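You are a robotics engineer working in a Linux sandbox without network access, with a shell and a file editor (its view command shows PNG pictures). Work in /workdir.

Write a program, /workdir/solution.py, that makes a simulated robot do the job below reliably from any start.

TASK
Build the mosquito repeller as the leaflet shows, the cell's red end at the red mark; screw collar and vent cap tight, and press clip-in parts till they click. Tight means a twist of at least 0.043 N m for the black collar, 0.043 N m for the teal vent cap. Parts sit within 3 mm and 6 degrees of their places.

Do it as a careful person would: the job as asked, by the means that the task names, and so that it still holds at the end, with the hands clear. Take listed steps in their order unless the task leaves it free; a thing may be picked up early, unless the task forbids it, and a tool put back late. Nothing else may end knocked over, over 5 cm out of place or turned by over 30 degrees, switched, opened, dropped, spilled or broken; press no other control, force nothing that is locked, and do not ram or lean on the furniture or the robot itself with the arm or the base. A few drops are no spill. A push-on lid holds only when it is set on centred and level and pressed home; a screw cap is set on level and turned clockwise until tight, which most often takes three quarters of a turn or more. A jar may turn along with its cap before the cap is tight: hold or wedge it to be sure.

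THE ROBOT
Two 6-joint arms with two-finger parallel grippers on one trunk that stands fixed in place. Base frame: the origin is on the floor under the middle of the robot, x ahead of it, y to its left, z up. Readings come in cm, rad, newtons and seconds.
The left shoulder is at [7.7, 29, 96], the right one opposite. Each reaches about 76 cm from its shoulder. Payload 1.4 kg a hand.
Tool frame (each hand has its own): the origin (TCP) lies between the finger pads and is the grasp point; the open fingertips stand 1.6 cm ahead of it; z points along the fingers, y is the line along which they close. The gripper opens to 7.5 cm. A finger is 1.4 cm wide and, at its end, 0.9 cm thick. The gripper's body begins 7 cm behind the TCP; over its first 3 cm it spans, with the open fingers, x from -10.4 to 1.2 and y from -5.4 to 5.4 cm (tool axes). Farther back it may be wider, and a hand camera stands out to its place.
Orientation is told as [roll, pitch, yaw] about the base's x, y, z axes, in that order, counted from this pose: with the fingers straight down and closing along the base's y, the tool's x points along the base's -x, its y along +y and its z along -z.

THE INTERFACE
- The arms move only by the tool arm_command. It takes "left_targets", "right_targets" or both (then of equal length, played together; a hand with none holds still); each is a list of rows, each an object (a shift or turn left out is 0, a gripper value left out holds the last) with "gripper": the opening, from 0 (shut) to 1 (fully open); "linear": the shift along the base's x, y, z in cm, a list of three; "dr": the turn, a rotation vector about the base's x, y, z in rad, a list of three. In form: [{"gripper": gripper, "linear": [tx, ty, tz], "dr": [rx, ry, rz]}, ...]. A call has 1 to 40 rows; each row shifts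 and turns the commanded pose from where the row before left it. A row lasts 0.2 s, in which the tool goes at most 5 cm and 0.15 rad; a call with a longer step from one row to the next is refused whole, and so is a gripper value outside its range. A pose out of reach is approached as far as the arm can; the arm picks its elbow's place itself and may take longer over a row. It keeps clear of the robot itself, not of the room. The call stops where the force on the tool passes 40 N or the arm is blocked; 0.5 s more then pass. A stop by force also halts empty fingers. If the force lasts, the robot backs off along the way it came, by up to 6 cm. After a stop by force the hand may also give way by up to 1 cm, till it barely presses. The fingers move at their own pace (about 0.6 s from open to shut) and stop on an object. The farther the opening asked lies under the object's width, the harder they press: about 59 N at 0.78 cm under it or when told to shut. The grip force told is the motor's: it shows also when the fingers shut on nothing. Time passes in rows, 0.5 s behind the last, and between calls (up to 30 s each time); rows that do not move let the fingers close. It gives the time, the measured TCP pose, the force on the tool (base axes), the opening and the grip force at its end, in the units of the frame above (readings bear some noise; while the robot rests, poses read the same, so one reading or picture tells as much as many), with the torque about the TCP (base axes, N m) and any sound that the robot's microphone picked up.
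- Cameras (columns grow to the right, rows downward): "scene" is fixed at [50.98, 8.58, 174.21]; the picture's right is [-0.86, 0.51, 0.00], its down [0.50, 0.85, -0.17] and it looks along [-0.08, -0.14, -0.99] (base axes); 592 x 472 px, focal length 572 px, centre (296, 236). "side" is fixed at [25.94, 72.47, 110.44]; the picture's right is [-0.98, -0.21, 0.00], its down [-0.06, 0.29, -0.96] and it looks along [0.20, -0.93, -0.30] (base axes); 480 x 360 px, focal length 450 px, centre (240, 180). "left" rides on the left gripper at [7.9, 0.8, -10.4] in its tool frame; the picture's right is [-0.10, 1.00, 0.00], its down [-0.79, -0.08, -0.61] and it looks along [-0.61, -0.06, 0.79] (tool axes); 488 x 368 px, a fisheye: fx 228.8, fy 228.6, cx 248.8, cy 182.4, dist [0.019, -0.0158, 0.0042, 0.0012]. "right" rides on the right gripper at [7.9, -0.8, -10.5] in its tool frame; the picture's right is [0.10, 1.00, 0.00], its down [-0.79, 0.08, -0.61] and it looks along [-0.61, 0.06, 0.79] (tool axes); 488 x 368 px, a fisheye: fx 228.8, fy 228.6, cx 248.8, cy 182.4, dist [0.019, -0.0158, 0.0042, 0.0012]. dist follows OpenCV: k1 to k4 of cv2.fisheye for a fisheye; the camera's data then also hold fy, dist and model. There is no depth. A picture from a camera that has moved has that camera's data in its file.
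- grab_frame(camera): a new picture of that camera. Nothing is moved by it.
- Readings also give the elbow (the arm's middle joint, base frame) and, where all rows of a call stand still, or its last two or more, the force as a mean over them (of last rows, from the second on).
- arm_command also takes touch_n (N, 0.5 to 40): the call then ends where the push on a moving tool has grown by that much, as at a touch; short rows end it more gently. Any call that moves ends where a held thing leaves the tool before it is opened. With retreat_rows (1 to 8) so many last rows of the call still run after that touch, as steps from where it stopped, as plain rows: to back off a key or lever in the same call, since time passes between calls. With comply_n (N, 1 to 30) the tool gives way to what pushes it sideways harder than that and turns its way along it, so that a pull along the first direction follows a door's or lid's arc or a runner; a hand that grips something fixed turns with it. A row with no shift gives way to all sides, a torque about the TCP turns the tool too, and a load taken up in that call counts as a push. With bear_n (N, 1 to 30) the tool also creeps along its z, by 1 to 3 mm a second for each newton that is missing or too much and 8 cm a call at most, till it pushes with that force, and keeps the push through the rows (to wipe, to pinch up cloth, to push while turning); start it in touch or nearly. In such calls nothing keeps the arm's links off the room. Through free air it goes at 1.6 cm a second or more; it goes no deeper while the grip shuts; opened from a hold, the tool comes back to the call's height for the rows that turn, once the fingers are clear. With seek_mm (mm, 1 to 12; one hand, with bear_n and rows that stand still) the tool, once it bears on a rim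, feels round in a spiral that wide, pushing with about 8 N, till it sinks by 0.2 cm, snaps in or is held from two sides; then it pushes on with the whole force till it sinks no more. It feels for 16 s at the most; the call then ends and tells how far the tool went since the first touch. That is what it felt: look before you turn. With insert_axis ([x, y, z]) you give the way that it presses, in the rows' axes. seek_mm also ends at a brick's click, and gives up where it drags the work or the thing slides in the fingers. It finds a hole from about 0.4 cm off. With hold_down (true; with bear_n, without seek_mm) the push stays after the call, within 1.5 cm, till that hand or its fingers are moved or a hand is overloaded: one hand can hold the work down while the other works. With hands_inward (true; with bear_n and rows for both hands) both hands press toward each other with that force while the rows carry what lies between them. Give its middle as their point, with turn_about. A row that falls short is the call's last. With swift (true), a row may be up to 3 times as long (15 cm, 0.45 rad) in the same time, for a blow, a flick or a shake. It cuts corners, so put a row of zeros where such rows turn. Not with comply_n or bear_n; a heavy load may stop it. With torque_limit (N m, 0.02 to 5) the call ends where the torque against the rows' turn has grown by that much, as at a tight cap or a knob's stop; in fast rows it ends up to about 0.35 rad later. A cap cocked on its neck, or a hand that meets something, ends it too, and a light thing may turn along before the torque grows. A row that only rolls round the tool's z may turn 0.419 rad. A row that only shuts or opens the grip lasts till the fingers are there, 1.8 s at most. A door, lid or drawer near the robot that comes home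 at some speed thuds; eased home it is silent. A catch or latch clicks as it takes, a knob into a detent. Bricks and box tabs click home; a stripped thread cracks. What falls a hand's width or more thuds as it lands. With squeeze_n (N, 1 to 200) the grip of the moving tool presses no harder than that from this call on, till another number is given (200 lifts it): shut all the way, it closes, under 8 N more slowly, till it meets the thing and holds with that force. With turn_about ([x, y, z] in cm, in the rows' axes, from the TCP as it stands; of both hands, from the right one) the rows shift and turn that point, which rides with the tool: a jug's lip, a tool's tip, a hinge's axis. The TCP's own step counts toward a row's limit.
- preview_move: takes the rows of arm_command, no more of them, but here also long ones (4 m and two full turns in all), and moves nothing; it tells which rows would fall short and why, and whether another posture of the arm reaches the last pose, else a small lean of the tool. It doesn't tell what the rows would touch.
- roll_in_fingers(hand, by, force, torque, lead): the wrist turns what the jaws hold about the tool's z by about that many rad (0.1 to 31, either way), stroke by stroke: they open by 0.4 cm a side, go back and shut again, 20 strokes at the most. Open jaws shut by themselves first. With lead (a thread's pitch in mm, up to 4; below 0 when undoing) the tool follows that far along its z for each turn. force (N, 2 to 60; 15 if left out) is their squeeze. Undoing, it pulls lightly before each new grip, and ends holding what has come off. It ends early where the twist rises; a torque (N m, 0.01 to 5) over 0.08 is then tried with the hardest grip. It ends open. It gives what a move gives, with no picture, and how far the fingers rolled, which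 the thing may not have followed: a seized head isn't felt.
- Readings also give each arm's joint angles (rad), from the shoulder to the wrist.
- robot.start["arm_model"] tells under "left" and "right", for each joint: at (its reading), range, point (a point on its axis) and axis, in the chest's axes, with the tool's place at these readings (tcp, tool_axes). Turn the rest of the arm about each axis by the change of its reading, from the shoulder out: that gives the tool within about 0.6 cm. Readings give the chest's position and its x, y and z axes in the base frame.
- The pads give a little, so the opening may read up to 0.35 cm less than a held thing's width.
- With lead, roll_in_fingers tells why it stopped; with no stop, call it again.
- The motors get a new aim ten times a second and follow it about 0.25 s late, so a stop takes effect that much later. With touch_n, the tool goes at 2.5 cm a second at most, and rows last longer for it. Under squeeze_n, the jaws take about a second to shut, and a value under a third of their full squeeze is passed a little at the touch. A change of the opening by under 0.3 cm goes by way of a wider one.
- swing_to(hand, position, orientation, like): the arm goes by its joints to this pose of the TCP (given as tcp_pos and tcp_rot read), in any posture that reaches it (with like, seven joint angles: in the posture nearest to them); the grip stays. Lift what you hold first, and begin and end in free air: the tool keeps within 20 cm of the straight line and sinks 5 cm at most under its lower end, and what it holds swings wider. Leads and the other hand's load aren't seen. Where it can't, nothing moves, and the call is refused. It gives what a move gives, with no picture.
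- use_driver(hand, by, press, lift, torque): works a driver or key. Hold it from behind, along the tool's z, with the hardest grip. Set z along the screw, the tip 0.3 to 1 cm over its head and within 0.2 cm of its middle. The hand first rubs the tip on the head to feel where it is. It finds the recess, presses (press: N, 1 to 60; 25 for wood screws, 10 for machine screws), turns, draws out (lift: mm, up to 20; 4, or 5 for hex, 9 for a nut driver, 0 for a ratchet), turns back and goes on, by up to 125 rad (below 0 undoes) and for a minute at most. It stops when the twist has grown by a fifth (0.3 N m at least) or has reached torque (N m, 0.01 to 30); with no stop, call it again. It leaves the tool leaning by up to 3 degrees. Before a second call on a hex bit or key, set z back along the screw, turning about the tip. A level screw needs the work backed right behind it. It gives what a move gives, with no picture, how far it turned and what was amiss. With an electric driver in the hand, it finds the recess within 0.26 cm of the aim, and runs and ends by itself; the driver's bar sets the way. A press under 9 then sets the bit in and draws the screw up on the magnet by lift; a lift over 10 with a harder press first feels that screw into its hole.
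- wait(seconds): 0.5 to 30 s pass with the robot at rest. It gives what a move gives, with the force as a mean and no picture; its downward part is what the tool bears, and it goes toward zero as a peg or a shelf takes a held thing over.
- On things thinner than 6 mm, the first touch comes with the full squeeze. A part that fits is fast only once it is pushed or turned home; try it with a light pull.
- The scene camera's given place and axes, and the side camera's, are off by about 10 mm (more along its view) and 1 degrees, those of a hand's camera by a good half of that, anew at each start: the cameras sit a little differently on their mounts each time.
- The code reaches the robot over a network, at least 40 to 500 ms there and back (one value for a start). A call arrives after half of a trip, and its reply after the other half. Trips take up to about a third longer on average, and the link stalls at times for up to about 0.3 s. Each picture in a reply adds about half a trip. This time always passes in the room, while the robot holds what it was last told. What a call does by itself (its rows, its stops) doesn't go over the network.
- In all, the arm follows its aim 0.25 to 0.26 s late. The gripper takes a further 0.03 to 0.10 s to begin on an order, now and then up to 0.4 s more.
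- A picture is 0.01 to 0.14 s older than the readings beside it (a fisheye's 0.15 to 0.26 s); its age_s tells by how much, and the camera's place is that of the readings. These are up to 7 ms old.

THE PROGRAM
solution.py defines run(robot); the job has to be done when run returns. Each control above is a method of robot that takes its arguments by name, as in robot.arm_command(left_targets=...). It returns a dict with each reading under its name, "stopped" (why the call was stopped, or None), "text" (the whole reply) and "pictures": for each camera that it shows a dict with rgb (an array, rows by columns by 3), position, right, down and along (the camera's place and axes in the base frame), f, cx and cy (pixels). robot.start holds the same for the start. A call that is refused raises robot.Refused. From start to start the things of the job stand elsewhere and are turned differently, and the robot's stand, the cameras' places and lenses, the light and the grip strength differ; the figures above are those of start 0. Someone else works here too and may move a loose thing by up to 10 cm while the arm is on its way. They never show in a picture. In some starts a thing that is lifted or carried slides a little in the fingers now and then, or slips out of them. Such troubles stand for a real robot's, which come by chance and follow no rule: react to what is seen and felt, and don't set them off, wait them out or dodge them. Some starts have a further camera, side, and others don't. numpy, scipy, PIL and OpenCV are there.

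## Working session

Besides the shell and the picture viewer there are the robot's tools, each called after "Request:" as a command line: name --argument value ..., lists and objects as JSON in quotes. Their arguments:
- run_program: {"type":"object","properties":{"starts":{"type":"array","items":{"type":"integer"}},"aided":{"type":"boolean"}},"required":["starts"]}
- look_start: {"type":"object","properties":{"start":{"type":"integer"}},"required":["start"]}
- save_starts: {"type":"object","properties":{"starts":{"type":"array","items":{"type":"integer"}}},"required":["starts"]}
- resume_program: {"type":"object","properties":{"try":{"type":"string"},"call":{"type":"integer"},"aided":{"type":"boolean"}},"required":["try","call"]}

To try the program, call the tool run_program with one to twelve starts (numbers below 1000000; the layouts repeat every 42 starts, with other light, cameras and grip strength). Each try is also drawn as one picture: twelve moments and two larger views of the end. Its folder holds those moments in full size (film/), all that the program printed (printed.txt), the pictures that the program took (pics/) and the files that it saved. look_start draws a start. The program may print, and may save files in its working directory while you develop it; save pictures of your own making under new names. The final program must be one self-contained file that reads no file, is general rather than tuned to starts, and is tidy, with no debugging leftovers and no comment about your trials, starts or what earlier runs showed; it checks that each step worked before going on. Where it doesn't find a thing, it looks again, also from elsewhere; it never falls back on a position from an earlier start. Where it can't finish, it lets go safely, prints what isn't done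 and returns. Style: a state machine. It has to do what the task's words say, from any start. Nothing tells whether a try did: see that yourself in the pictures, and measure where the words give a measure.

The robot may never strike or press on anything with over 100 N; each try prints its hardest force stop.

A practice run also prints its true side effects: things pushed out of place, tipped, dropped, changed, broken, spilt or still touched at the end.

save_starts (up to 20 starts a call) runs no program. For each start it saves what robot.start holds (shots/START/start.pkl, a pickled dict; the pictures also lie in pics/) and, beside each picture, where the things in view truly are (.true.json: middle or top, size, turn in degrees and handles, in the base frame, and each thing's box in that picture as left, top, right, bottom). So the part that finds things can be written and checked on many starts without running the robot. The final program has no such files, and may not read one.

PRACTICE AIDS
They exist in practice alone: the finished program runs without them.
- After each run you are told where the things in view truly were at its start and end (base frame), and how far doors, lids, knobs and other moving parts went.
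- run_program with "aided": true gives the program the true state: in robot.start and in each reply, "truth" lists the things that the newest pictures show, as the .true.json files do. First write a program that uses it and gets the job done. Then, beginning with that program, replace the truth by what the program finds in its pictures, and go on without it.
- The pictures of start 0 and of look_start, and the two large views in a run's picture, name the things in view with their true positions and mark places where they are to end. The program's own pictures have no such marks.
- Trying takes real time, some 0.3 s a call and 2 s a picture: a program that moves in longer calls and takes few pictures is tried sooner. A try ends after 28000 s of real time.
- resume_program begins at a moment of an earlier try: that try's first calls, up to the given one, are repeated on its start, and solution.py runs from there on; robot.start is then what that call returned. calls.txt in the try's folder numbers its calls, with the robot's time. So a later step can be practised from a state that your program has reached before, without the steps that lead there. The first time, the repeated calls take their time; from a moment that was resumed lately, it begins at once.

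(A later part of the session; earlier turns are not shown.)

```bash
cd /workdir && cat src/c_shapes.py src/d_vision.py
```

```text
# ---------------------------------------------------------------- shapes

CREASE, ROUNDED, SIDE, MARK, DARK, LIGHT, COLD = range(7)
WOOD, SLATE, WHITE, BLACK, TEAL, GREEN, LIME, RED, AMBER, BROWN, BEIGE = range(11)
UNKNOWN = -1


class Shape:
    """A model made of boxes and drums: edges to fit, solids that hide, and coloured skin."""

    def __init__(self, colour, step):
        self.colour, self.step = colour, step
        self.edges, self.skin = np.zeros((0, 17)), np.zeros((0, 8))
        self.solids, self.hulls = [], []

    def spaced(self, length, step):
        n = max(2, round(length / step))
        return (np.arange(n) + 0.5) / n

    def circle(self, radius, step):
        n = max(12, 4 * round(1.57 * radius / step))
        return about(2, (np.arange(n) + 0.5) * 2 * np.pi / n)[..., 0]

    def edge(self, points, along, face_a, face_b, outward, kind, bulge=0.0):
        columns = [np.broadcast_to(v, points.shape) for v in (points, along, face_a, face_b, outward)]
        self.edges = np.vstack([self.edges, np.hstack(columns + [[[kind, bulge]] * len(points)])])

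    def line(self, a, b, *rest):
        self.edge(a + np.outer(self.spaced(norm(b - a), self.step), b - a), unit(b - a), *rest)

    def cover(self, points, normals, area, colour):
        colour = self.colour if colour is None else colour
        rest = [[area / len(points), colour]] * len(points)
        self.skin = np.vstack([self.skin, np.hstack([points, np.broadcast_to(normals, points.shape), rest])])

    def solid(self, normals, offsets, hull):
        self.solids.append((normals, offsets))
        self.hulls.append(hull)
        self.corners = np.vstack(self.hulls)
        self.middle = (self.corners.min(0) + self.corners.max(0)) / 2
        self.radius = norm(self.corners - self.middle, axis=1).max()
        outside = self.skin[:, :3] + 0.02 * self.skin[:, 3:6]
        self.skin = self.skin[~np.any([(outside @ N.T < b).all(1) for N, b in self.solids], 0)]
        return self

    def box(self, low, high, rounding=0.0, colour=None):
        low, high, axes = np.array(low, float), np.array(high, float), np.eye(3)
        centre, half = (low + high) / 2, (high - low) / 2
        inner = axes * (half - rounding)
        for k in range(3):
            i, j = (k + 1) % 3, (k + 2) % 3
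            for a in (-1, 1):
                for b in (-1, 1):
                    middle = centre + a * inner[i] + b * inner[j]
                    self.line(middle - inner[k], middle + inner[k], a * axes[i], b * axes[j],
                              unit(a * axes[i] + b * axes[j]), ROUNDED if rounding else CREASE, rounding)
                s, t = np.meshgrid(*(2 * self.spaced(half[m], self.step) - 1 for m in (i, j)))
                points = centre + a * half[k] * axes[k] + np.outer(s, inner[i]) + np.outer(t, inner[j])
                self.cover(points, a * axes[k], 4 * half[i] * half[j], colour)
        signs = np.array(np.meshgrid(*[(-1, 1)] * 3)).reshape(3, -1).T
        return self.solid(np.vstack([axes, -axes]), np.r_[high, -low] - 0.35 * rounding, centre + signs * half)

    def drum(self, radius, bottom, top, rounding=0.0, ends=(True, True), colour=None):
        rim = self.circle(radius, self.step)
        for z, up, shown in zip((bottom, top), (-1, 1), ends):
            self.line((bottom + rounding) * EZ, (top - rounding * ends[1]) * EZ, EZ, EZ, up * EZ, SIDE, radius)
            if shown:
                self.edge((z - up * rounding) * EZ + (radius - rounding) * rim, cross(EZ, rim), rim, up * EZ,
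                          unit(rim + up * EZ), ROUNDED if rounding else CREASE, rounding)
                rings = radius * self.spaced(radius, 2 * self.step)
                disc = np.vstack([r * self.circle(r, 2 * self.step) for r in rings])
                self.cover(z * EZ + disc, up * EZ, np.pi * radius ** 2, colour)
        rim, levels = self.circle(radius, 2 * self.step), self.spaced(top - bottom, 2 * self.step)
        for level in levels:
            self.cover(radius * rim + (bottom + level * (top - bottom)) * EZ, rim,
                       2 * np.pi * radius * (top - bottom) / len(levels), colour)
        rim = self.circle(1, 0.4)
        return self.solid(np.vstack([rim, EZ, -EZ]), np.r_[[0.98 * radius] * len(rim), top, -bottom] - 0.35 * rounding,
                          np.vstack([radius * rim + z * EZ for z in (bottom, top)]))

    def hole(self, radius, z, x=0.0, y=0.0, up=1, kind=DARK):
        centre, rim = np.array([x, y, z]), self.circle(radius, min(self.step, 0.2))
        if kind is not None:
            self.edge(centre + radius * rim, cross(EZ, rim), up * EZ, up * EZ, rim, kind)
        self.skin[norm(self.skin[:, :3] - centre, axis=1) < radius + 0.05, 7] = UNKNOWN
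        return self

    def patch(self, centre, u, v, kind=None, colour=UNKNOWN):
        """A rectangle with half sides u and v on the face whose normal is u x v."""
        centre, u, v = (np.array(a, float) for a in (centre, u, v))
        normal, offset = unit(cross(u, v)), self.skin[:, :3] - centre
        self.skin = self.skin[(np.abs(offset @ normal) > 0.02) | (np.abs(offset @ u) > u @ u + 0.05)
                              | (np.abs(offset @ v) > v @ v + 0.05)]
        s, t = np.meshgrid(*(1.5 * self.spaced(norm(a), self.step) - 0.75 for a in (u, v)))
        self.cover(centre + np.outer(s, u) + np.outer(t, v), normal, 4 * norm(u) * norm(v), colour)
        for a, b in ((u, v), (v, u), (-u, v), (-v, u)) if kind is not None else ():
            self.line(centre + a - b, centre + a + b, normal, normal, unit(a), kind)
        return self

    def outline(self, eye, stride=1):
        """Edge points as seen from one or many eyes: place, direction, outward side, kind, rim, shown."""
        edges, eye = self.edges[::stride], eye[..., None, :]
        points, along, face_a, face_b, outward = (edges[:, k:k + 3] for k in range(0, 15, 3))
        kind, bulge = edges[:, 15].astype(int), edges[:, 16:]
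        distance = np.sqrt(dot(eye - points, eye - points))[..., None]
        ray = (eye - points) / distance
        a, b = dot(face_a, ray), dot(face_b, ray)
        side = unit(cross(along, ray))
        side *= np.where(kind == SIDE, outward[:, 2], np.sign(dot(side, outward)))[..., None]
        sine = np.minimum(bulge / distance, 0.9)
        rim = (a * b < 0) | (kind == SIDE)
        shown = np.choose(kind, [np.maximum(a, b) > 0.04, rim, rim, a > 0.2, a > 0.2, np.minimum(a, b) > 0.2,
                                 rim | (a == b) & (a > 0.2)])
        points = points + bulge * (side * np.sqrt(1 - sine ** 2) + ray * sine)
        return points, along, side, kind, rim, shown & (np.abs(dot(along, ray)) < 0.97)

    def hides(self, points, eye):
        hidden = np.zeros(len(points), bool)
        for normals, offsets in self.solids:
            rate = (eye - points) @ normals.T + 1e-9
            t = (offsets - 0.03 - points @ normals.T) / rate
            hidden |= np.where(rate < 0, t, 0).max(1) < np.where(rate > 0, t, 1).min(1)
        return hidden


FOOT_TOP, SOCKET_X, BAY_X, LAMP_X = 2.42, -3.56, 2.25, 5.855
PAD_HALF, PAD_TOP = np.array([11.2, 14.5]), 1.4


def pad_shape():
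    """The pad is colder in colour than the wood around it, and lighter on top than at its sides."""
    shape = Shape(SLATE, 0.6).box((*-PAD_HALF, 0), (*PAD_HALF, PAD_TOP))
    rim = shape.edges[shape.edges[:, 5] == 0]
    rim[:, 14], rim[:, 15] = 0, COLD
    top = rim[rim[:, 2] > 1]
    top[:, 15] = LIGHT
    shape.edges = np.vstack([rim, top])
    return shape


def plug_shape(colour, head, stem, neck, top, rounding=0.0):
    return Shape(colour, 0.15).drum(head, neck, top, rounding).drum(stem, 0, neck, rounding, ends=(True, False))


def with_pins(shape, length, places):
    for x, y in places:
        shape.box((x - 0.14, y - 0.14, 0), (x + 0.14, y + 0.14, length), 0.1)
    return shape


SHAPES = {
    "trunk": Shape(BLACK, 20).box((-12, -44, 81), (17, 44, 86.5)),
    "leaflet": Shape(WHITE, 1.5).box((0, -21.5, -0.1), (33, 21.5, 0)),
    "pad": pad_shape(),
    "foot": Shape(WHITE, 0.4).box((-7.6, -5, 0), (7.6, 5, FOOT_TOP), 0.4)
    .box((SOCKET_X - 2.44, -2.13, FOOT_TOP - 0.2), (SOCKET_X + 2.44, 2.13, 3.2), colour=UNKNOWN)
    .patch((SOCKET_X, 0, 3.2), (1.86, 0, 0), (0, 1.57, 0), MARK)
    .patch((BAY_X, 0, FOOT_TOP), (0.96, 0, 0), (0, 3.31, 0), DARK)
    .hole(0.19, FOOT_TOP, BAY_X, 3.91).hole(0.19, FOOT_TOP, BAY_X, -3.91)
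    .hole(0.385, FOOT_TOP, LAMP_X, 2).hole(0.59, FOOT_TOP, LAMP_X, -2),
    "cell": Shape(GREEN, 0.25).drum(0.9, 0, 5.2, ends=(True, False))
    .drum(0.9, 5.2, 6.4, ends=(False, True), colour=RED).hole(0.8, 0, up=-1, kind=None),
    "cover": with_pins(Shape(TEAL, 0.3).box((-1.35, -4.4, 0.55), (1.35, 4.4, 1.9), 0.2)
                       .patch((0, 0, 0.55), (0, 4.15, 0), (1.08, 0, 0), DARK, TEAL), 0.55, [(0, -3.91), (0, 3.91)]),
    "lens": plug_shape(LIME, 0.62, 0.35, 0.62, 1.6, 0.1),
    "button": plug_shape(AMBER, 0.87, 0.56, 0.62, 1.6, 0.12),
    "refill": Shape(AMBER, 0.25).box((-1.8, -1.5, 0), (1.8, 1.5, 4.26), 0.46).drum(0.9, 4.2, 5.4).hole(0.567, 5.4)
    .patch((0, -1.5, 2.75), (1.2, 0, 0), (0, 0, 0.95), colour=WHITE),
    "holder": plug_shape(WHITE, 0.83, 0.54, 0.6, 1.4).hole(0.335, 1.4).hole(0.335, 0, up=-1),
    "collar": Shape(BLACK, 0.2).drum(1.29, 0, 2.2).hole(0.48, 2.2, kind=MARK).hole(1.0, 0, up=-1, kind=MARK),
    "wick": Shape(BEIGE, 0.3).drum(0.35, 0, 8.5),
    "shell": Shape(WHITE, 0.3).box((-2.8, -2.5, 0), (2.8, 2.5, 6.83), 0.12).drum(1.98, 6.8, 7.4)
    .hole(1.69, 7.4, kind=MARK).patch((0, -2.5, 2.7), (0.45, 0, 0), (0, 0, 1.2), colour=AMBER)
    .patch((0, 0, 0), (0, 2.2, 0), (2.5, 0, 0), DARK),
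    "ring": with_pins(Shape(BROWN, 0.2).drum(1.42, 0.42, 2.2).hole(0.53, 2.2).hole(0.53, 0.42, up=-1)
                      .patch((1.05, 0, 2.2), (0.3, 0, 0), (0, 0.2, 0), COLD)
                      .patch((-1.05, 0, 2.2), (0.3, 0, 0), (0, 0.2, 0), COLD), 0.42, [(-1, 0), (1, 0)]),
    "cap": Shape(TEAL, 0.25).drum(2.44, 0, 2.4).hole(0.64, 2.4, kind=MARK).hole(2.05, 0, up=-1),
}


# ---------------------------------------------------------------- fitting shapes to pictures

# For each colour: the mean of (log red/green, log blue/green, log brightness), taken relative
# to the pad, and the lower triangle of the root of its covariance.
COLOURS = np.array([
    (0.245, -0.582, 0.018, 0.030, -0.073, 0.062, -0.001, 0.020, 0.266),
    (-0.003, 0.003, -0.036, 0.016, -0.001, 0.015, 0.017, 0.035, 0.181),
    (0.078, -0.112, 0.295, 0.024, -0.023, 0.029, -0.040, 0.166, 0.288),
    (0.071, -0.110, -0.850, 0.059, -0.106, 0.063, 0.004, 0.130, 0.280),
    (-0.612, -0.092, -0.045, 0.130, -0.007, 0.027, 0.061, -0.013, 0.319),
    (-0.445, -0.407, -0.071, 0.070, 0.034, 0.029, -0.014, -0.029, 0.241),
    (-0.589, -0.744, -0.109, 0.138, 0.019, 0.077, -0.065, 0.119, 0.292),
    (0.879, -0.182, -0.171, 0.144, -0.031, 0.041, -0.020, 0.006, 0.244),
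    (0.460, -0.720, -0.250, 0.070, -0.170, 0.117, 0.066, 0.010, 0.361),
    (0.522, -0.227, -0.188, 0.079, -0.054, 0.044, 0.135, -0.024, 0.353),
    (0.133, -0.218, -0.064, 0.028, -0.032, 0.031, 0.116, 0.007, 0.284)], np.float32)

FOUND, SURE = 0.4, 0.75     # ratings of a fit


class Thing:
    """A shape with a pose and its covariance. A fitted part rides on its base; a level one rests flat."""

    def __init__(self, name, T, cov=None, base=None, shape=None, level=False):
        self.name, self.local, self.cov, self.base = name, T, cov, base
        self.shape, self.level, self.rating = shape or SHAPES[name], level, 0.0

    @property
    def T(self):
        return self.local if self.base is None else self.base.T @ self.local

    @T.setter
    def T(self, T):
        self.local, self.base = T, None

    @property
    def middle(self):
        return apply(self.T, self.shape.middle)


class View:
    """A picture, with the camera's pose and the pixels that the hand itself covers."""

    def __init__(self, picture, T=None, cov=None):
        self.image = cv2.GaussianBlur(picture["rgb"].astype(np.float32), (0, 0), 0.6)
        self.focal = np.array([picture["f"], picture.get("fy", picture["f"])])
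        self.centre = np.array([picture["cx"], picture["cy"]]) - 0.5
        self.dist = picture["dist"] if picture.get("model") == "fisheye" else None
        u, _, v = np.linalg.svd(np.array([picture["right"], picture["down"], picture["along"]]).T)
        self.T, self.cov = pose(u @ v, picture["position"]) if T is None else T, cov
        self.free = np.pad(np.ones(np.array(self.image.shape[:2]) - 8, np.uint8), 4)
        if self.dist is not None:
            self.free *= cv2.circle(np.zeros_like(self.free), self.centre.astype(int), 238, 1, -1)
        self.white, self.sensitivity, self.maps = np.ones(3), None, {}

    @property
    def eye(self):
        return self.T[:3, 3]

    def moved(self, T):
        view = copy(self)
        view.T = T
        return view

    def project(self, X):
        return self.pixels((np.asarray(X, float) - self.eye) @ self.T[:3, :3])

    def pixels(self, X):
        if self.dist is None:
            return self.centre + self.focal * X[..., :2] / np.maximum(X[..., 2:], 1e-3)
        r = np.hypot(X[..., 0], X[..., 1]) + 1e-9
        angle = np.arctan2(r, X[..., 2])
        s, k = np.minimum(angle * angle, 2.5), self.dist
        angle *= 1 + s * (k[0] + s * (k[1] + s * (k[2] + s * k[3])))
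        return self.centre + self.focal * X[..., :2] * (angle / r)[..., None]

    def sample(self, uv, image=None):
        image = self.image if image is None else image
        flat = np.zeros((-(-uv.size // 1024) * 512 + 512, 2), np.float32)
        flat[:uv.size // 2] = uv.reshape(-1, 2)
        values = cv2.remap(image, flat.reshape(-1, 512, 2), None, cv2.INTER_LINEAR)
        return values.reshape(len(flat), -1)[:uv.size // 2].reshape(uv.shape[:-1] + image.shape[2:])

    def shows(self, uv):
        return self.free[self.cells(uv)] > 0

    def cells(self, uv):
        return tuple(np.clip(uv[..., k] + 0.5, 0, self.free.shape[1 - k] - 1).astype(np.intp) for k in (1, 0))

    def edginess(self, uv, tangent):
        """From -0.3 to 0.7: how clearly an edge runs through these pixels in these directions."""
        if "edges" not in self.maps:
            dx, dy = (cv2.Sobel(self.image, -1, k, 1 - k) / 8 for k in (1, 0))
            channels = []
            for angle in np.arange(6) * np.pi / 6:
                across, along = (((dy * np.cos(a) - dx * np.sin(a)) ** 2).mean(2) for a in np.float32([angle, angle + QUARTER]))
                strength = cv2.dilate(across / (across + 3 * along + 9), np.ones((2, 2)), anchor=(0, 0))
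                channels.append((255 * cv2.GaussianBlur(strength, (0, 0), 1.0)).astype(np.uint8))
            self.maps["edges"] = np.array(channels)
        channel = np.rint(np.arctan2(tangent[..., 1], tangent[..., 0]) * 6 / np.pi).astype(int) % 6
        at = self.cells(uv - 0.5)
        return (self.maps["edges"][(channel, *at)] / 255 - 0.3) * self.free[at]

    def likeness(self, uv, colours):
        """From -0.4 to 0.6: how much more these pixels look like their colours than like any other."""
        if "colours" not in self.maps:
            r, g, b = np.log(self.image * np.float32(75 / self.white) + 12).transpose(2, 0, 1) - np.float32(np.log(87))
            odds = []
            for m0, m1, m2, l00, l10, l11, l20, l21, l22 in COLOURS:
                u = (r - g - m0) / l00
                v = (b - g - m1 - l10 * u) / l11
                w = ((r + g + b) / 3 - m2 - l20 * u - l21 * v) / l22
                odds.append((1 + (u * u + v * v + w * w) / 4) ** -3.5 / (l00 * l11 * l22))
            rest = odds[WOOD] + odds[SLATE] + 0.05 * sum(odds[TEAL:BEIGE]) + 0.01 * odds[WHITE] + 0.03
            self.maps["colours"] = np.array([(255 * p / (p + rest)).astype(np.uint8) for p in odds])
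        at = self.cells(uv)
        return (self.maps["colours"][(colours, *at)] / 255 - 0.4) * self.free[at]

    def without(self, things, border=1):
        """The same view with these things blanked out."""
        view = copy(self)
        view.free = self.free.copy()
        for thing in things:
            X = apply(thing.T, np.vstack([thing.shape.edges[:, :3], thing.shape.corners]))
            X = X[unit(X - self.eye) @ self.T[:3, 2] > 0.2]
            if len(X) > 2:
                hull = cv2.convexHull(np.rint(self.project(X)).astype(np.int32))
                cv2.polylines(cv2.fillConvexPoly(view.free, hull, 0), [hull], True, 0, border)
        return view

    def unhidden(self, X, others):
        clear, rays = np.ones(len(X), bool), unit(X - self.eye)
        for other in others:
            to = other.middle - self.eye
            near = np.flatnonzero(clear & ((rays @ to) ** 2 > to @ to - other.shape.radius ** 2))
            if len(near):
                back = inverse(other.T)
                clear[near] = ~other.shape.hides(apply(back, X[near]), apply(back, self.eye))
        return clear

    def contour(self, thing, scene):
        """Visible edge points of a thing: in space, in the picture, their normals and kinds."""
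        T = thing.T
        eye = apply(inverse(T), self.eye)
        points, along, side, kind, rim, keep = thing.shape.outline(eye)
        X = apply(T, points)
        uv = self.project(X + 0.01 * np.stack([0 * X, along @ T[:3, :3].T, side @ T[:3, :3].T]))
        keep &= self.shows(uv[0])
        keep[keep] = ~thing.shape.hides((points + 0.04 * side * rim[:, None])[keep], eye)
        keep[keep] = self.unhidden(X[keep], [o for o in scene if o.name != thing.name])
        normal = unit(uv[1] - uv[0])[:, ::-1] * [1, -1]
        normal *= np.sign((normal * (uv[2] - uv[0])).sum(1))[:, None]
        return X[keep], uv[0, keep], normal[keep], kind[keep]

    def find_edges(self, uv, normal, kind, reach):
        """How far along each normal the picture's edge lies (px), and how distinct it is."""
        s = np.arange(-reach - 0.5, reach + 0.6, 0.5)
        line = uv[:, None] + s[:, None] * normal[:, None]
        tangent = normal[:, None, ::-1] * [1, -1]
        colours = self.sample(np.stack([line - tangent, line, line + tangent])).mean(0)
        change = colours[:, 2:] - colours[:, :-2]
        light = change.mean(2)
        g = np.sqrt(light ** 2 + 1.5 * ((change - light[..., None]) ** 2).sum(2))
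        signed = np.maximum([light, -light, 0.7 * (change[..., 0] - change[..., 2])], 0)
        g, s = np.choose(kind[:, None], [g, g, g, g, *signed]), s[1:-1]
        peak = (g[:, 1:-1] >= g[:, :-2]) & (g[:, 1:-1] > g[:, 2:])
        j = (peak * np.sqrt(g[:, 1:-1]) * np.exp(-0.5 * (s[1:-1] / (0.6 * reach)) ** 2)).argmax(1)
        i = np.arange(len(g))
        a, b, c = g[i, j], g[i, j + 1], g[i, j + 2]
        offset = s[j + 1] + 0.5 * np.clip(0.5 * (a - c) / np.minimum(a - 2 * b + c, -1e-6), -1, 1)
        return offset, peak[i, j] * b * b / (b * b + 16)

    def slope(self, X, normal):
        """Pixels along each normal for each cm that X moves."""
        uv = self.project(X + 0.01 * np.vstack([np.zeros(3), np.eye(3)])[:, None])
        return ((uv[1:] - uv[0]) * normal).sum(2).T / 0.01

    def skin(self, thing, scene, masked=True):
        """Visible skin points of a thing: pixels, colours and the area of each (px)."""
        skin, eye = thing.shape.skin, apply(inverse(thing.T), self.eye)
        to = eye - skin[:, :3]
        facing = (skin[:, 3:6] * unit(to)).sum(1)
        X = apply(thing.T, skin[:, :3])
        uv = self.project(X)
        keep = (facing > 0.15) & (skin[:, 7] != UNKNOWN) & (self.shows(uv) | (not masked))
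        keep[keep] = ~thing.shape.hides(skin[keep, :3] + 0.04 * skin[keep, 3:6], eye)
        keep[keep] = self.unhidden(X[keep], [o for o in scene if o.name != thing.name])
        area = skin[:, 6] * facing * self.focal.prod() / (to * to).sum(1)
        return uv[keep], skin[keep, 7].astype(int), area[keep]


def best_nudge(view, things, scene, centre, cov):
    """The motion of some things about a centre, as likely as cov tells, that best lays their edges on the picture's."""
    X, uv, normal, _ = (np.concatenate(column) for column in zip(*(view.contour(thing, scene) for thing in things)))
    X, uv, normal = (column[::1 + len(X) // 250] for column in (X, uv, normal))
    slopes, root = np.stack([view.slope(X, axis) for axis in np.eye(2)], 1), np.linalg.cholesky(cov)
    J = np.concatenate([slopes, cross((X - centre)[:, None], slopes)], 2) @ root
    rng, best = np.random.default_rng(0), np.zeros((1, 6))
    for scale in (1.4, 0.6, 0.25):
        tries = np.vstack([best, best[rng.integers(len(best), size=700)] + scale * rng.normal(size=(700, 6))])
        score = view.edginess(uv + np.moveaxis(J @ tries.T, 2, 0), normal[:, ::-1] * [1, -1]).sum(1)
        best = tries[np.argsort(0.1 * (tries ** 2).sum(1) - score)[:20]]
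    return root @ best[0]


def adjust(views, things, free, scene, reaches, starts=()):
    """Moves the free views and things until the things' edges lie on those in the pictures.

    Their covariances serve as priors and are updated. Returns, for each thing, how many
    of its edge points were matched and how many were in view.
    """
    slots = {id(m): np.arange(6) + 6 * k for k, m in enumerate(free)}
    priors = [(m.T, np.linalg.inv(m.cov)) for m in free]
    for m, T in zip(free, starts):
        m.T = T
    for reach in reaches:
        H, b = np.zeros((6 * len(free),) * 2), np.zeros(6 * len(free))
        for m, (T, information) in zip(free, priors):
            H[np.ix_(*[slots[id(m)]] * 2)], b[slots[id(m)]] = information, information @ gap(T, m.T)
        matches = {thing.name: np.zeros(2) for thing in things}
        for view, thing in product(views, things):
            X, uv, normal, kind = view.contour(thing, scene)
            if len(X) < 3:
                continue
            offset, weight = view.find_edges(uv, normal, kind, reach)
            matches[thing.name] += (weight * np.exp(-offset ** 2)).sum(), len(X)
            movers = [(m, sign) for m, sign in ((thing.base or thing, 1), (view, -1)) if id(m) in slots]
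            if movers:
                slope = view.slope(X, normal)
                J = np.hstack([sign * np.c_[slope, cross(X - m.T[:3, 3], slope)] for m, sign in movers])
                weight /= (1 + (offset / (0.25 * reach)) ** 2) * (0.25 * reach) ** 2
                at = np.concatenate([slots[id(m)] for m, _ in movers])
                H[np.ix_(at, at)] += J.T @ (J * weight[:, None])
                b[at] += J.T @ (weight * offset)
        cov = np.linalg.inv(H) if free else None
        for m in free:
            m.T, m.cov = nudged(m.T, cov[slots[id(m)]] @ b), cov[np.ix_(*[slots[id(m)]] * 2)]
    return matches
```

```bash
cd /workdir && cat src/e_room.py src/f_hand.py src/g_parts.py
```

```text
# ---------------------------------------------------------------- room for the hands

def finger_side(z):
    """A finger's least x and its thickness, at z in the tool frame."""
    return (np.interp(z, [-5.2, -4.6, -3.7, -2.5, 0.1, 1.6], [-10, -8, -6, -4.5, -1.8, -0.6]),
            np.interp(z, [-7, -4.9, -1.2, 1.6], [2.6, 2.2, 0.9, 0.9]))


def hand_points(least, most):
    """Points that the fingers' ends sweep between two openings, and points on the rest of the hand (tool frame)."""
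    def level(z, xs, ys):
        back, thick = finger_side(z)
        return product(np.linspace(back, 0.6, xs), np.outer([-1, 1], np.linspace(least / 2, most / 2 + thick, ys)).flat, [z])

    ends = [point for z, xs in ((1.6, 3), (0.8, 3), (-0.4, 3), (-1.6, 4), (-2.7, 5)) for point in level(z, xs, 3)]
    rest = [*(point for z in (-3.7, -4.5, -5.2) for point in level(z, 4, 2)),
            *product(np.linspace(-10.4, 1.2, 6), np.linspace(-5.4, 5.4, 6), [-7]),
            *product([-10.4, 1.2], np.linspace(-5.4, 5.4, 5), [-10]),
            *[(x, y, z) for x, z in ((3, -10.6), (5.5, -10.6), (8, -10.2), (10.3, -10.6)) for y in (-2, 0, 2)],
            *product([-9, 0], [-4, 0, 4], [-13, -16, -19, -22, -25])]
    return np.array(ends), np.array(rest)


class Relief:
    """Height maps of the table and what stands on it, grown by a fine and a coarse margin."""

    CELL, ORIGIN, SIZE = 0.125, np.array([5.0, -70.0]), (640, 1120)

    def __init__(self, things, blanket=0.0):
        top = np.full(self.SIZE, TABLE + blanket, np.float32)
        x, y = (self.ORIGIN[k] + self.CELL * np.arange(self.SIZE[k]) for k in range(2))
        for thing in things:
            if thing.name == "pad":
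                ahead, aside = x - thing.middle[0], y - thing.middle[1]
                leaflet = np.outer(np.clip((ahead - 12) * 1.45, 0, 28), np.abs(aside - 9.5) < 22.5)
                top = np.maximum(top, (TABLE + leaflet).astype(np.float32))
            for hull in thing.shape.hulls if thing.name != "leaflet" else ():
                X = apply(thing.T, hull)
                outline = cv2.convexHull(((X[:, :2] - self.ORIGIN) / self.CELL * 16).astype(np.int32)[:, ::-1])
                inside = cv2.fillConvexPoly(np.zeros(self.SIZE, np.uint8), outline, 1, shift=4) > 0
                top[inside] = np.maximum(top[inside], X[:, 2].max())
        self.exact = top
        self.fine, self.coarse = (cv2.dilate(top, cv2.getStructuringElement(cv2.MORPH_ELLIPSE, (n, n))) for n in (5, 19))

    def height(self, X, top):
        i = np.clip(np.rint((X[..., :2] - self.ORIGIN) / self.CELL).astype(int), 0, np.array(self.SIZE) - 1)
        return top[i[..., 0], i[..., 1]]

    def above(self, T, points, top):
        X = points @ np.swapaxes(T[..., :3, :3], -1, -2) + T[..., None, :3, 3]
        return (X[..., 2] - self.height(X, top)).min(-1)

    def close_room(self, T, least, most, tight=False):
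        """Room under the fingers at work; the hand's body must keep a wider berth."""
        fingers, body = hand_points(least, most)
        return np.minimum(self.above(T, fingers, self.exact if tight else self.fine), self.above(T, body, self.coarse) - 0.3)

    def wide_room(self, T, opening, load=()):
        """Room under the hand and its load when under way."""
        return self.above(T, np.vstack([*hand_points(opening, opening), np.reshape(load, (-1, 3))]), self.coarse)


# ---------------------------------------------------------------- a hand with its camera

FINGER_OUTLINE = np.array([(-5.638, 0.261, -4.361), (-1.791, 0.013, 0.064), (-0.542, 0.036, 1.6), (0.547, 0.036, 1.6),
                           (0.547, 0.312, 1.6), (0.634, 0.744, -1.195), (0.749, 2.163, -4.886), (0.769, 2.31, -5.54)])
FINGER_OUTWARD = [-EY, -EY, EZ - EY, EZ, EY, EY, EY]
BODY_ROW = 262
ROUGH, FINE = (12, 9, 7, 5, 4, 3, 2, 2), (6, 4, 3, 2, 2)


def finger_outlines(opening):
    return [((FINGER_OUTLINE + [0, opening / 2, 0]) * [1, side, 1], np.array([1, side, 1])) for side in (-1, 1)]


def pad_evidence(view, cameras, margin):
    """How well the pad's rim, bluer inside than out, fits these camera poses (in the pad's frame)."""
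    blue = np.log((view.image[..., 2] + 5) / (view.image[..., 0] + 5))
    rim = np.array([(s, t)[::k] for s in (-1, 1) for t in np.linspace(-0.92, 0.92, 12) for k in (-1, 1)])
    outward = np.trunc(rim)
    facing = ((cameras[:, None, :2, 3] - rim * PAD_HALF) * outward).sum(2) > 0
    uv = []
    for d, z in ((-margin, PAD_TOP), (margin, np.where(facing, 0, PAD_TOP)[..., None])):
        X = np.c_[rim * PAD_HALF + d * outward, [0] * len(rim)] + z * EZ
        uv.append(view.pixels((X - cameras[:, None, :3, 3]) @ cameras[:, :3, :3]))
    contrast = np.clip(view.sample(uv[0], blue) - view.sample(uv[1], blue) - 0.3, -0.3, 0.6)
    return (contrast * view.shows(uv[0]) * view.shows(uv[1])).sum(1)


def likely_cameras(view, pad):
    """Camera poses from which the pad looks as it does, by a search that narrows step by step."""
    rng, root = np.random.default_rng(0), np.linalg.cholesky(view.cov)
    best = np.zeros((1, 6))
    for scale, margin in ((1.3, 1.6), (0.6, 1.1), (0.35, 0.7), (0.2, 0.45), (0.1, 0.3), (0.05, 0.25)):
        tries = np.vstack([best, best[rng.integers(len(best), size=2000)] + scale * rng.normal(size=(2000, 6))])
        d = tries @ root.T
        cameras = pose(Rotation.from_rotvec(d[:, 3:]).as_matrix() @ view.T[:3, :3], view.eye + d[:, :3])
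        order = np.argsort(0.05 * (tries ** 2).sum(1) - pad_evidence(view, inverse(pad.T) @ cameras, margin))
        best = tries[order[:30]]
    return cameras[order[:30:6]]


def table_grid(low, high, step):
    x, y = np.meshgrid(*(np.arange(a, b + 1e-6, step) for a, b in zip(low, high)), indexing="ij")
    return np.stack([x, y, TABLE + 0 * x], -1)


class Hand(Arm):
    """An arm that knows where its camera is and finds its way over the table."""

    def __init__(self, robot, name, sounds):
        super().__init__(robot, name, sounds)
        self.held, self.taken, self.touch, self.span, self.opening = None, None, None, 0.0, self.OPEN
        self.white, self.whites = np.ones(3), []
        picture = robot.start["pictures"][name]
        self.mount = inverse(self.chain.forward(self.u)) @ View(picture).T
        self.fit_mount(picture)

    def fit_mount(self, picture):
        """Finds the camera's true place on the hand from the outline of the fingers."""
        shape = Shape(BLACK, 0.25)
        for outline, mirror in finger_outlines(self.width):
            for a, b, outward in zip(outline, outline[1:], FINGER_OUTWARD):
                facing = unit(self.mount[:3, 3] - a)
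                shape.line(a, b, facing, facing, outward * mirror, DARK)
        fingers, told, best = Thing("fingers", np.eye(4), shape=shape), View(picture, self.mount), 0
        told.free[BODY_ROW:] = 0
        for shift in product((-0.7, 0, 0.7), repeat=3):
            view = told.moved(shifted(told.T, shift))
            view.cov = spread(*[0.6] * 3, *[0.005] * 3)
            matched = adjust([view], [fingers], [view], [], ROUGH)["fingers"][0]
            if matched > best:
                best, self.mount = matched, view.T

    def view_of(self, picture):
        view = View(picture, self.mount)
        for outline, _ in finger_outlines(self.width):
            polygon = np.rint(view.project(outline)).astype(np.int32)
            polygon = np.vstack([polygon, [(polygon[-1, 0], 368), (polygon[0, 0], 368)]])
            cv2.polylines(cv2.fillPoly(view.free, [polygon], 0), [polygon], True, 0, 5)
        view.free[BODY_ROW:, 60:-60] = 0
        view.T, view.white = self.tool @ self.mount, self.white
        view.sensitivity = self.cal.sensitivity(self.u, view.eye - self.cal.x[15:18])
        view.cov = view.sensitivity @ self.cal.P @ view.sensitivity.T + spread(*[0.01] * 3, *[0.0005] * 3)
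        return view

    def snap(self):
        """A view taken with the arm at rest."""
        self.read(self.robot.wait(seconds=0.5))
        return self.view_of(self.robot.grab_frame(camera=self.name)["pictures"][self.name])

    def locate(self, view, landmarks, scene):
        """Fits the view to the pad and other landmarks; False if they don't look as expected."""
        expected = view.T

        def fit(start):
            trial = view.moved(expected)
            return *sum(adjust([trial], landmarks, [trial], scene, FINE, [start]).values()), trial

        searched = nudged(expected, -best_nudge(view, landmarks, scene, view.eye, view.cov + spread(*[0.15] * 3, 0, 0, 0)))
        fits = [fit(expected), fit(searched)]
        if all(matched < 0.45 * seen for matched, seen, _ in fits) or np.trace(view.cov[3:, 3:]) > 0.02 ** 2:
            fits += map(fit, likely_cameras(view, landmarks[0]))
        matched, seen, best = max(fits, key=lambda f: f[0] - 0.3 * f[1])
        change = gap(best.T, expected)
        if matched < max(12, 0.35 * seen) or change @ np.linalg.solve(view.cov, change) > 60:
            return False
        view.T = best.T
        return True

    def take(self, name, T):
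        """Notes a part between the fingers, at pose T in the tool frame."""
        self.held, self.taken, self.touch, self.span = Thing(name, T), T, None, self.width

    @property
    def emptied(self):
        return self.width < 0.75 * self.span - 0.1

    def check_grip(self, view, scene):
        """Fits the held part to a view, in the tool frame.

        A small part's size is a poor cue to its distance; a point at which it has touched something is a good one.
        """
        if self.emptied:
            raise Trouble(f"the {PARTS[self.held.name].title} has slipped out of the fingers")
        name, radius, own = self.held.name, self.held.shape.radius, view.moved(self.mount)
        scene = [Thing(thing.name, inverse(self.tool) @ thing.T) for thing in scene if thing.base or thing.name == "foot"]

        def fit(start, touch=None):
            anchor, depth = (EZ, min(0.12, 0.05 * radius ** 2)) if touch is None else (touch, 0.01)
            ray, pivot = unit(anchor - own.eye), lever(start[:3, 3] - anchor)
            cov = spread(0.01, 0.04, 0.01, 0.002, 0.06 if radius < 1.5 else 0.012, 0.002)
            for direction, sigma in ((cross(ray, EY), 0.1), (ray, depth)):
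                cov[:3, :3] += sigma ** 2 * np.outer(direction, direction)
            trial = Thing(name, start, pivot @ cov @ pivot.T)
            adjust([own], [trial], [trial], scene, FINE)
            trial.rating = rating(trial, [own], scene)
            return trial

        self.held = fit(self.taken, self.touch)
        if self.held.rating < SURE:
            swings = (0, -QUARTER, QUARTER, np.pi) if radius < 3 else (0,)
            slid = max((fit(self.slid_pose(own, swing)) for swing in swings), key=lambda trial: trial.rating)
            if slid.rating > max(self.held.rating + 0.2, FOUND):
                self.held, self.taken, self.touch = slid, slid.T, None

    def slid_pose(self, own, swing):
        """The held part's pose if it has slid down between the fingers, or swung in them by about this much."""
        down, search = unit(-self.tool[2, :3] * [1, 0, 1]), Search(self.held.name, [own], [])
        middle, R = apply(self.taken, self.held.shape.middle), about(1, swing)
        start = pose(R, middle - R @ middle) @ self.taken

        def poses(p):
            R = about(1, p[:, 2])
            return pose(R, EZ - R @ EZ + np.outer(p[:, 0], down) + np.outer(p[:, 1], cross(down, EY))) @ start

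        sigma = np.array([0.25 * self.held.shape.radius, 0.04, 0.2])
        return search.climb(poses, np.zeros(3), sigma, [(300, 1), (150, 1), (80, 1), (50, 1)])[1]

    def touched(self, point, rise):
        """A touch has shown that a point of the held part stands this much higher than it seemed to the camera."""
        ray = point - self.mount[:3, 3]
        shift = ray * rise / (self.tool[2, :3] @ ray)
        self.taken = self.held.T = shifted(self.held.T, shift)
        self.touch = point + shift

    @property
    def load_points(self):
        if not self.held:
            return ()
        shape = self.held.shape
        return apply(self.held.T, np.vstack([shape.corners, shape.skin[::1 + len(shape.skin) // 150, :3]]))

    def line_to(self, T, start=None, step=1.5):
        """Joint waypoints along a straight line."""
        start = self.tool if start is None else start
        d = gap(T, start)
        n = int(max(norm(d[:3]) / step, norm(d[3:]) / 0.08)) + 1
        return [self.cal.joints_for(nudged(start, d * k / n)) for k in range(1, n + 1)]

    def clear_above(self, T, relief, opening):
        """The lowest pose straight above T from which the hand can travel."""
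        poses = shifted(np.tile(T, (29, 1, 1)), np.outer(np.arange(29) / 2, EZ))
        poses = poses[:max(1, np.argmin(np.r_[self.cal.solve(poses)[1] > 0.01, False]))]
        return poses[np.argmax(np.r_[relief.wide_room(poses[:-1], opening, self.load_points) > 1.2, True])]

    def slide(self, T, step=1.0, **options):
        self.follow(self.line_to(T, step=step), **options)

    def travel(self, T, relief, opening=None):
        """Goes up, over everything on the way, and straight down to T."""
        opening = self.opening if opening is None else opening
        widest = self.width if self.held else max(opening, self.width)
        leave, arrive = self.clear_above(self.tool, relief, self.width), self.clear_above(T, relief, widest)
        a, b = self.cal.joints_for(leave), self.cal.joints_for(arrive)
        least = min(1.0, *relief.wide_room(np.array([leave, arrive]), widest, self.load_points)) - 0.3
        s, ways = np.linspace(0, 1, 61)[:, None], []
        for lift in np.arange(0, 0.7, 0.06):
            arch = np.minimum(1, 4 * np.minimum(s, 1 - s)) * lift * np.array([0, -1, 0, 0.5, 0, 0])
            path = np.clip(a + (b - a) * np.clip(s * 1.4 - 0.2, 0, 1) + arch, self.chain.low, self.chain.high)
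            tools = shifted(self.chain.forward(path + self.cal.x[:6]), self.cal.x[15:18])
            ways.append((relief.wide_room(tools, widest, self.load_points).min(), path))
            if ways[-1][0] > least:
                break
        room, path = max(ways, key=lambda way: way[0])
        if room < min(least, 0) - 0.5:
            raise Trouble(f"there is no free way for the {self.name} hand")
        length = np.r_[0, np.cumsum(np.abs(np.diff(path, axis=0) / [0.08, 0.08, 0.1, 0.1, 0.1, 0.13]).max(1) + 1e-6)]
        marks = length[-1] * (1 - (1 - np.linspace(0, 1, int(1.3 * length[-1]) + 2)[1:]) ** 1.3)
        path = np.array([np.interp(marks, length, column) for column in path.T]).T
        if norm(gap(leave, self.tool)) > 0.1:
            self.slide(leave, 1.5)
        self.opening = opening
        descent = self.line_to(T, arrive, 1.0) if norm(gap(T, arrive)) > 0.1 else []
        self.follow([*path, *[b] * bool(descent), *descent], None if self.held else opening)

    def vantage(self, point, distance, relief, bearing=0.0, slant=0.45):
        """A tool pose from which the camera sees the point well, from about this side."""
        away = point - self.chain.base
        bearings, slants, distances = (g.ravel() for g in np.meshgrid(
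            np.arange(-1.6, 1.61, 0.2), np.arange(0.15, 1.2, 0.1), distance * np.array([1, 1.15, 1.35, 1.6, 2])))
        turn = about(2, np.arctan2(away[1], away[0]) + bearings)
        ahead = np.arctan2(-self.mount[0, 2], self.mount[2, 2])
        R = turn @ about(1, ahead - slants - 0.3) @ DOWN
        eye = point - distances[:, None] * (turn @ about(1, -slants) @ -EZ)
        T = pose(R, eye - R @ self.mount[:3, 3])
        cost = np.abs(bearings - bearing) + 2 * np.abs(slants - slant) + 3 * (distances / distance - 1)
        sight = point + (eye - point)[:, None] * np.linspace(0.2, 1, 12)[:, None]
        cost += 5 * (relief.height(sight, relief.exact) > sight[..., 2]).any(1)
        cost += 100 * ((self.cal.solve(T)[1] < 0.06) | (relief.wide_room(T, self.OPEN, self.load_points) < 1.3))
        return T[cost.argmin()], cost.min()

    def park(self, relief):
        u = np.array([0.55 * np.sign(self.chain.base[1]), 0.15, 0.15, -0.3, 0, 0])
        if np.abs(u - self.u).max() > 0.1:
            self.travel(self.cal.true_pose(u), relief)

    def open_to(self, opening):
        self.held, self.opening = None, min(opening, self.OPEN)
        self.grip(self.opening)


# ---------------------------------------------------------------- the parts

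UPRIGHT, LYING, INVERTED = about(1, [0, QUARTER, np.pi])
ROUND_RESTS = (UPRIGHT, LYING, INVERTED)
PLUG_RESTS = (*ROUND_RESTS, about(1, 1.16))
BOX_RESTS = (UPRIGHT, about(0, QUARTER), about(0, -QUARTER), LYING, about(1, -QUARTER), INVERTED)
LOOSE, CLIP, SCREW = range(3)


@dataclass
class Part:
    title: str
    rests: tuple                # the attitudes in which it can lie on a flat surface, the usual one first
    turns: int = 0              # in how many turns about its z it fits; 0 for any
    hollow: tuple = None        # the middle of its hollow in the pad, and how deep it sits there
    widths: tuple = ()          # between the fingers, closing along its y and its x; one if it is round
    band: tuple = ()            # where along its z it can be gripped: from, best, to
    carrier: str = None         # the part that it is fitted to
    seat: np.ndarray = None     # its pose in the carrier's frame when it is home
    ledges: tuple = ()          # the heights above home at which it can catch on a rim, the highest first
    play: tuple = (0.05, 0.05)  # how far off it can be, along the carrier's x and y, and still go in
    throat: float = 0.3         # how far below such a rim it must get to be surely in
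    spare: float = 0.0          # how far above home the fingers may have to let go
    fixing: int = LOOSE
    straddle: float = 0.0       # how far the fingertips open to press on its top


PARTS = {
    "foot": Part("heater foot", (UPRIGHT,), turns=1),
    "shell": Part("heater shell", BOX_RESTS, turns=1, widths=(5.0, 5.6), band=(1.0, 4.8, 6.7),
                  carrier="foot", seat=pose(t=(SOCKET_X, 0, FOOT_TOP)), ledges=(2.1, 0.78), fixing=CLIP, straddle=3.2),
    "cap": Part("vent cap", ROUND_RESTS, widths=(4.88,), band=(0.1, 1.2, 2.3),
                carrier="shell", seat=pose(t=(0, 0, 6.83)), ledges=(0.57,), fixing=SCREW, straddle=1.5),
    "cover": Part("cell cover", (UPRIGHT, *about(1, [0.4, -0.4]), *BOX_RESTS[1:]), turns=2, hollow=(-5.5, -11, 0.55),
                  widths=(np.inf, 2.7), band=(0.55, 1.25, 1.9),
                  carrier="foot", seat=pose(t=(BAY_X, 0, FOOT_TOP - 0.55)), ledges=(0.55,), fixing=CLIP),
    "refill": Part("refill", BOX_RESTS, turns=1, widths=(3.0, 3.6), band=(0.5, 2.8, 3.9),
                   carrier="foot", seat=pose(t=(SOCKET_X, 0, 2.0)), ledges=(1.2,)),
    "cell": Part("heater cell", (LYING, UPRIGHT, INVERTED), hollow=(6, -11, 0.2), widths=(1.8,), band=(0, 3.2, 6.4),
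                 carrier="foot", seat=pose(about(0, -QUARTER), (BAY_X, -3.2, 2.4)), ledges=(0.9,), play=(0.3, 0.055), spare=0.4),
    "ring": Part("heating ring", (UPRIGHT, about(0, 0.3), LYING, INVERTED), turns=2, hollow=(0, 1.8, 0.42),
                 widths=(2.84,), band=(0.45, 1.6, 2.2),
                 carrier="shell", seat=pose(about(2, -0.045), (0, 0, 6.41)), ledges=(1.66, 0.42), fixing=CLIP, straddle=1.1),
    "collar": Part("collar", ROUND_RESTS, widths=(2.58,), band=(0.1, 1.2, 2.15),
                   carrier="refill", seat=pose(t=(0, 0, 4.28)), ledges=(1.92, 1.12), fixing=SCREW),
    "button": Part("button cap", PLUG_RESTS, hollow=(-7.5, 1.8, 0.6), widths=(1.72,), band=(0.62, 1.1, 1.6),
                   carrier="foot", seat=pose(t=(LAMP_X, -2, FOOT_TOP - 0.62)), ledges=(0.62,), fixing=CLIP),
    "lens": Part("lamp lens", PLUG_RESTS, hollow=(-7.5, -4.5, 0.6), widths=(1.22,), band=(0.62, 1.1, 1.6),
                 carrier="foot", seat=pose(t=(LAMP_X, 2, FOOT_TOP - 0.62)), ledges=(0.62,), fixing=CLIP),
    "holder": Part("wick holder", PLUG_RESTS, hollow=(-7.5, 9.8, 0.6), widths=(1.66,), band=(0.6, 1.0, 1.4),
                   carrier="refill", seat=pose(t=(0, 0, 4.8)), ledges=(0.6,), fixing=CLIP),
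    "wick": Part("wick", (UPRIGHT, LYING), hollow=(7.2, -4.5, 1.2), widths=(0.7,), band=(0, 7.4, 8.5),
                 carrier="refill", seat=pose(t=(0, 0, 0.4)), ledges=(6.1,), throat=0.6),
}
STEPS = ("cell", "cover", "lens", "button", "refill", "holder", "collar", "wick", "shell", "ring", "cap")
HOLLOWS = np.array([np.add(PARTS[name].hollow[:2], offset) for name, offsets in (
    ("cover", np.outer([-3.9, 3.9], EY[:2])), ("cell", np.outer([-2.7, -1, 1, 2.7], EX[:2])), ("ring", np.outer([-1, 1], EY[:2])),
    ("button", [0]), ("lens", [0]), ("holder", [0]), ("wick", [0])) for offset in offsets])
```

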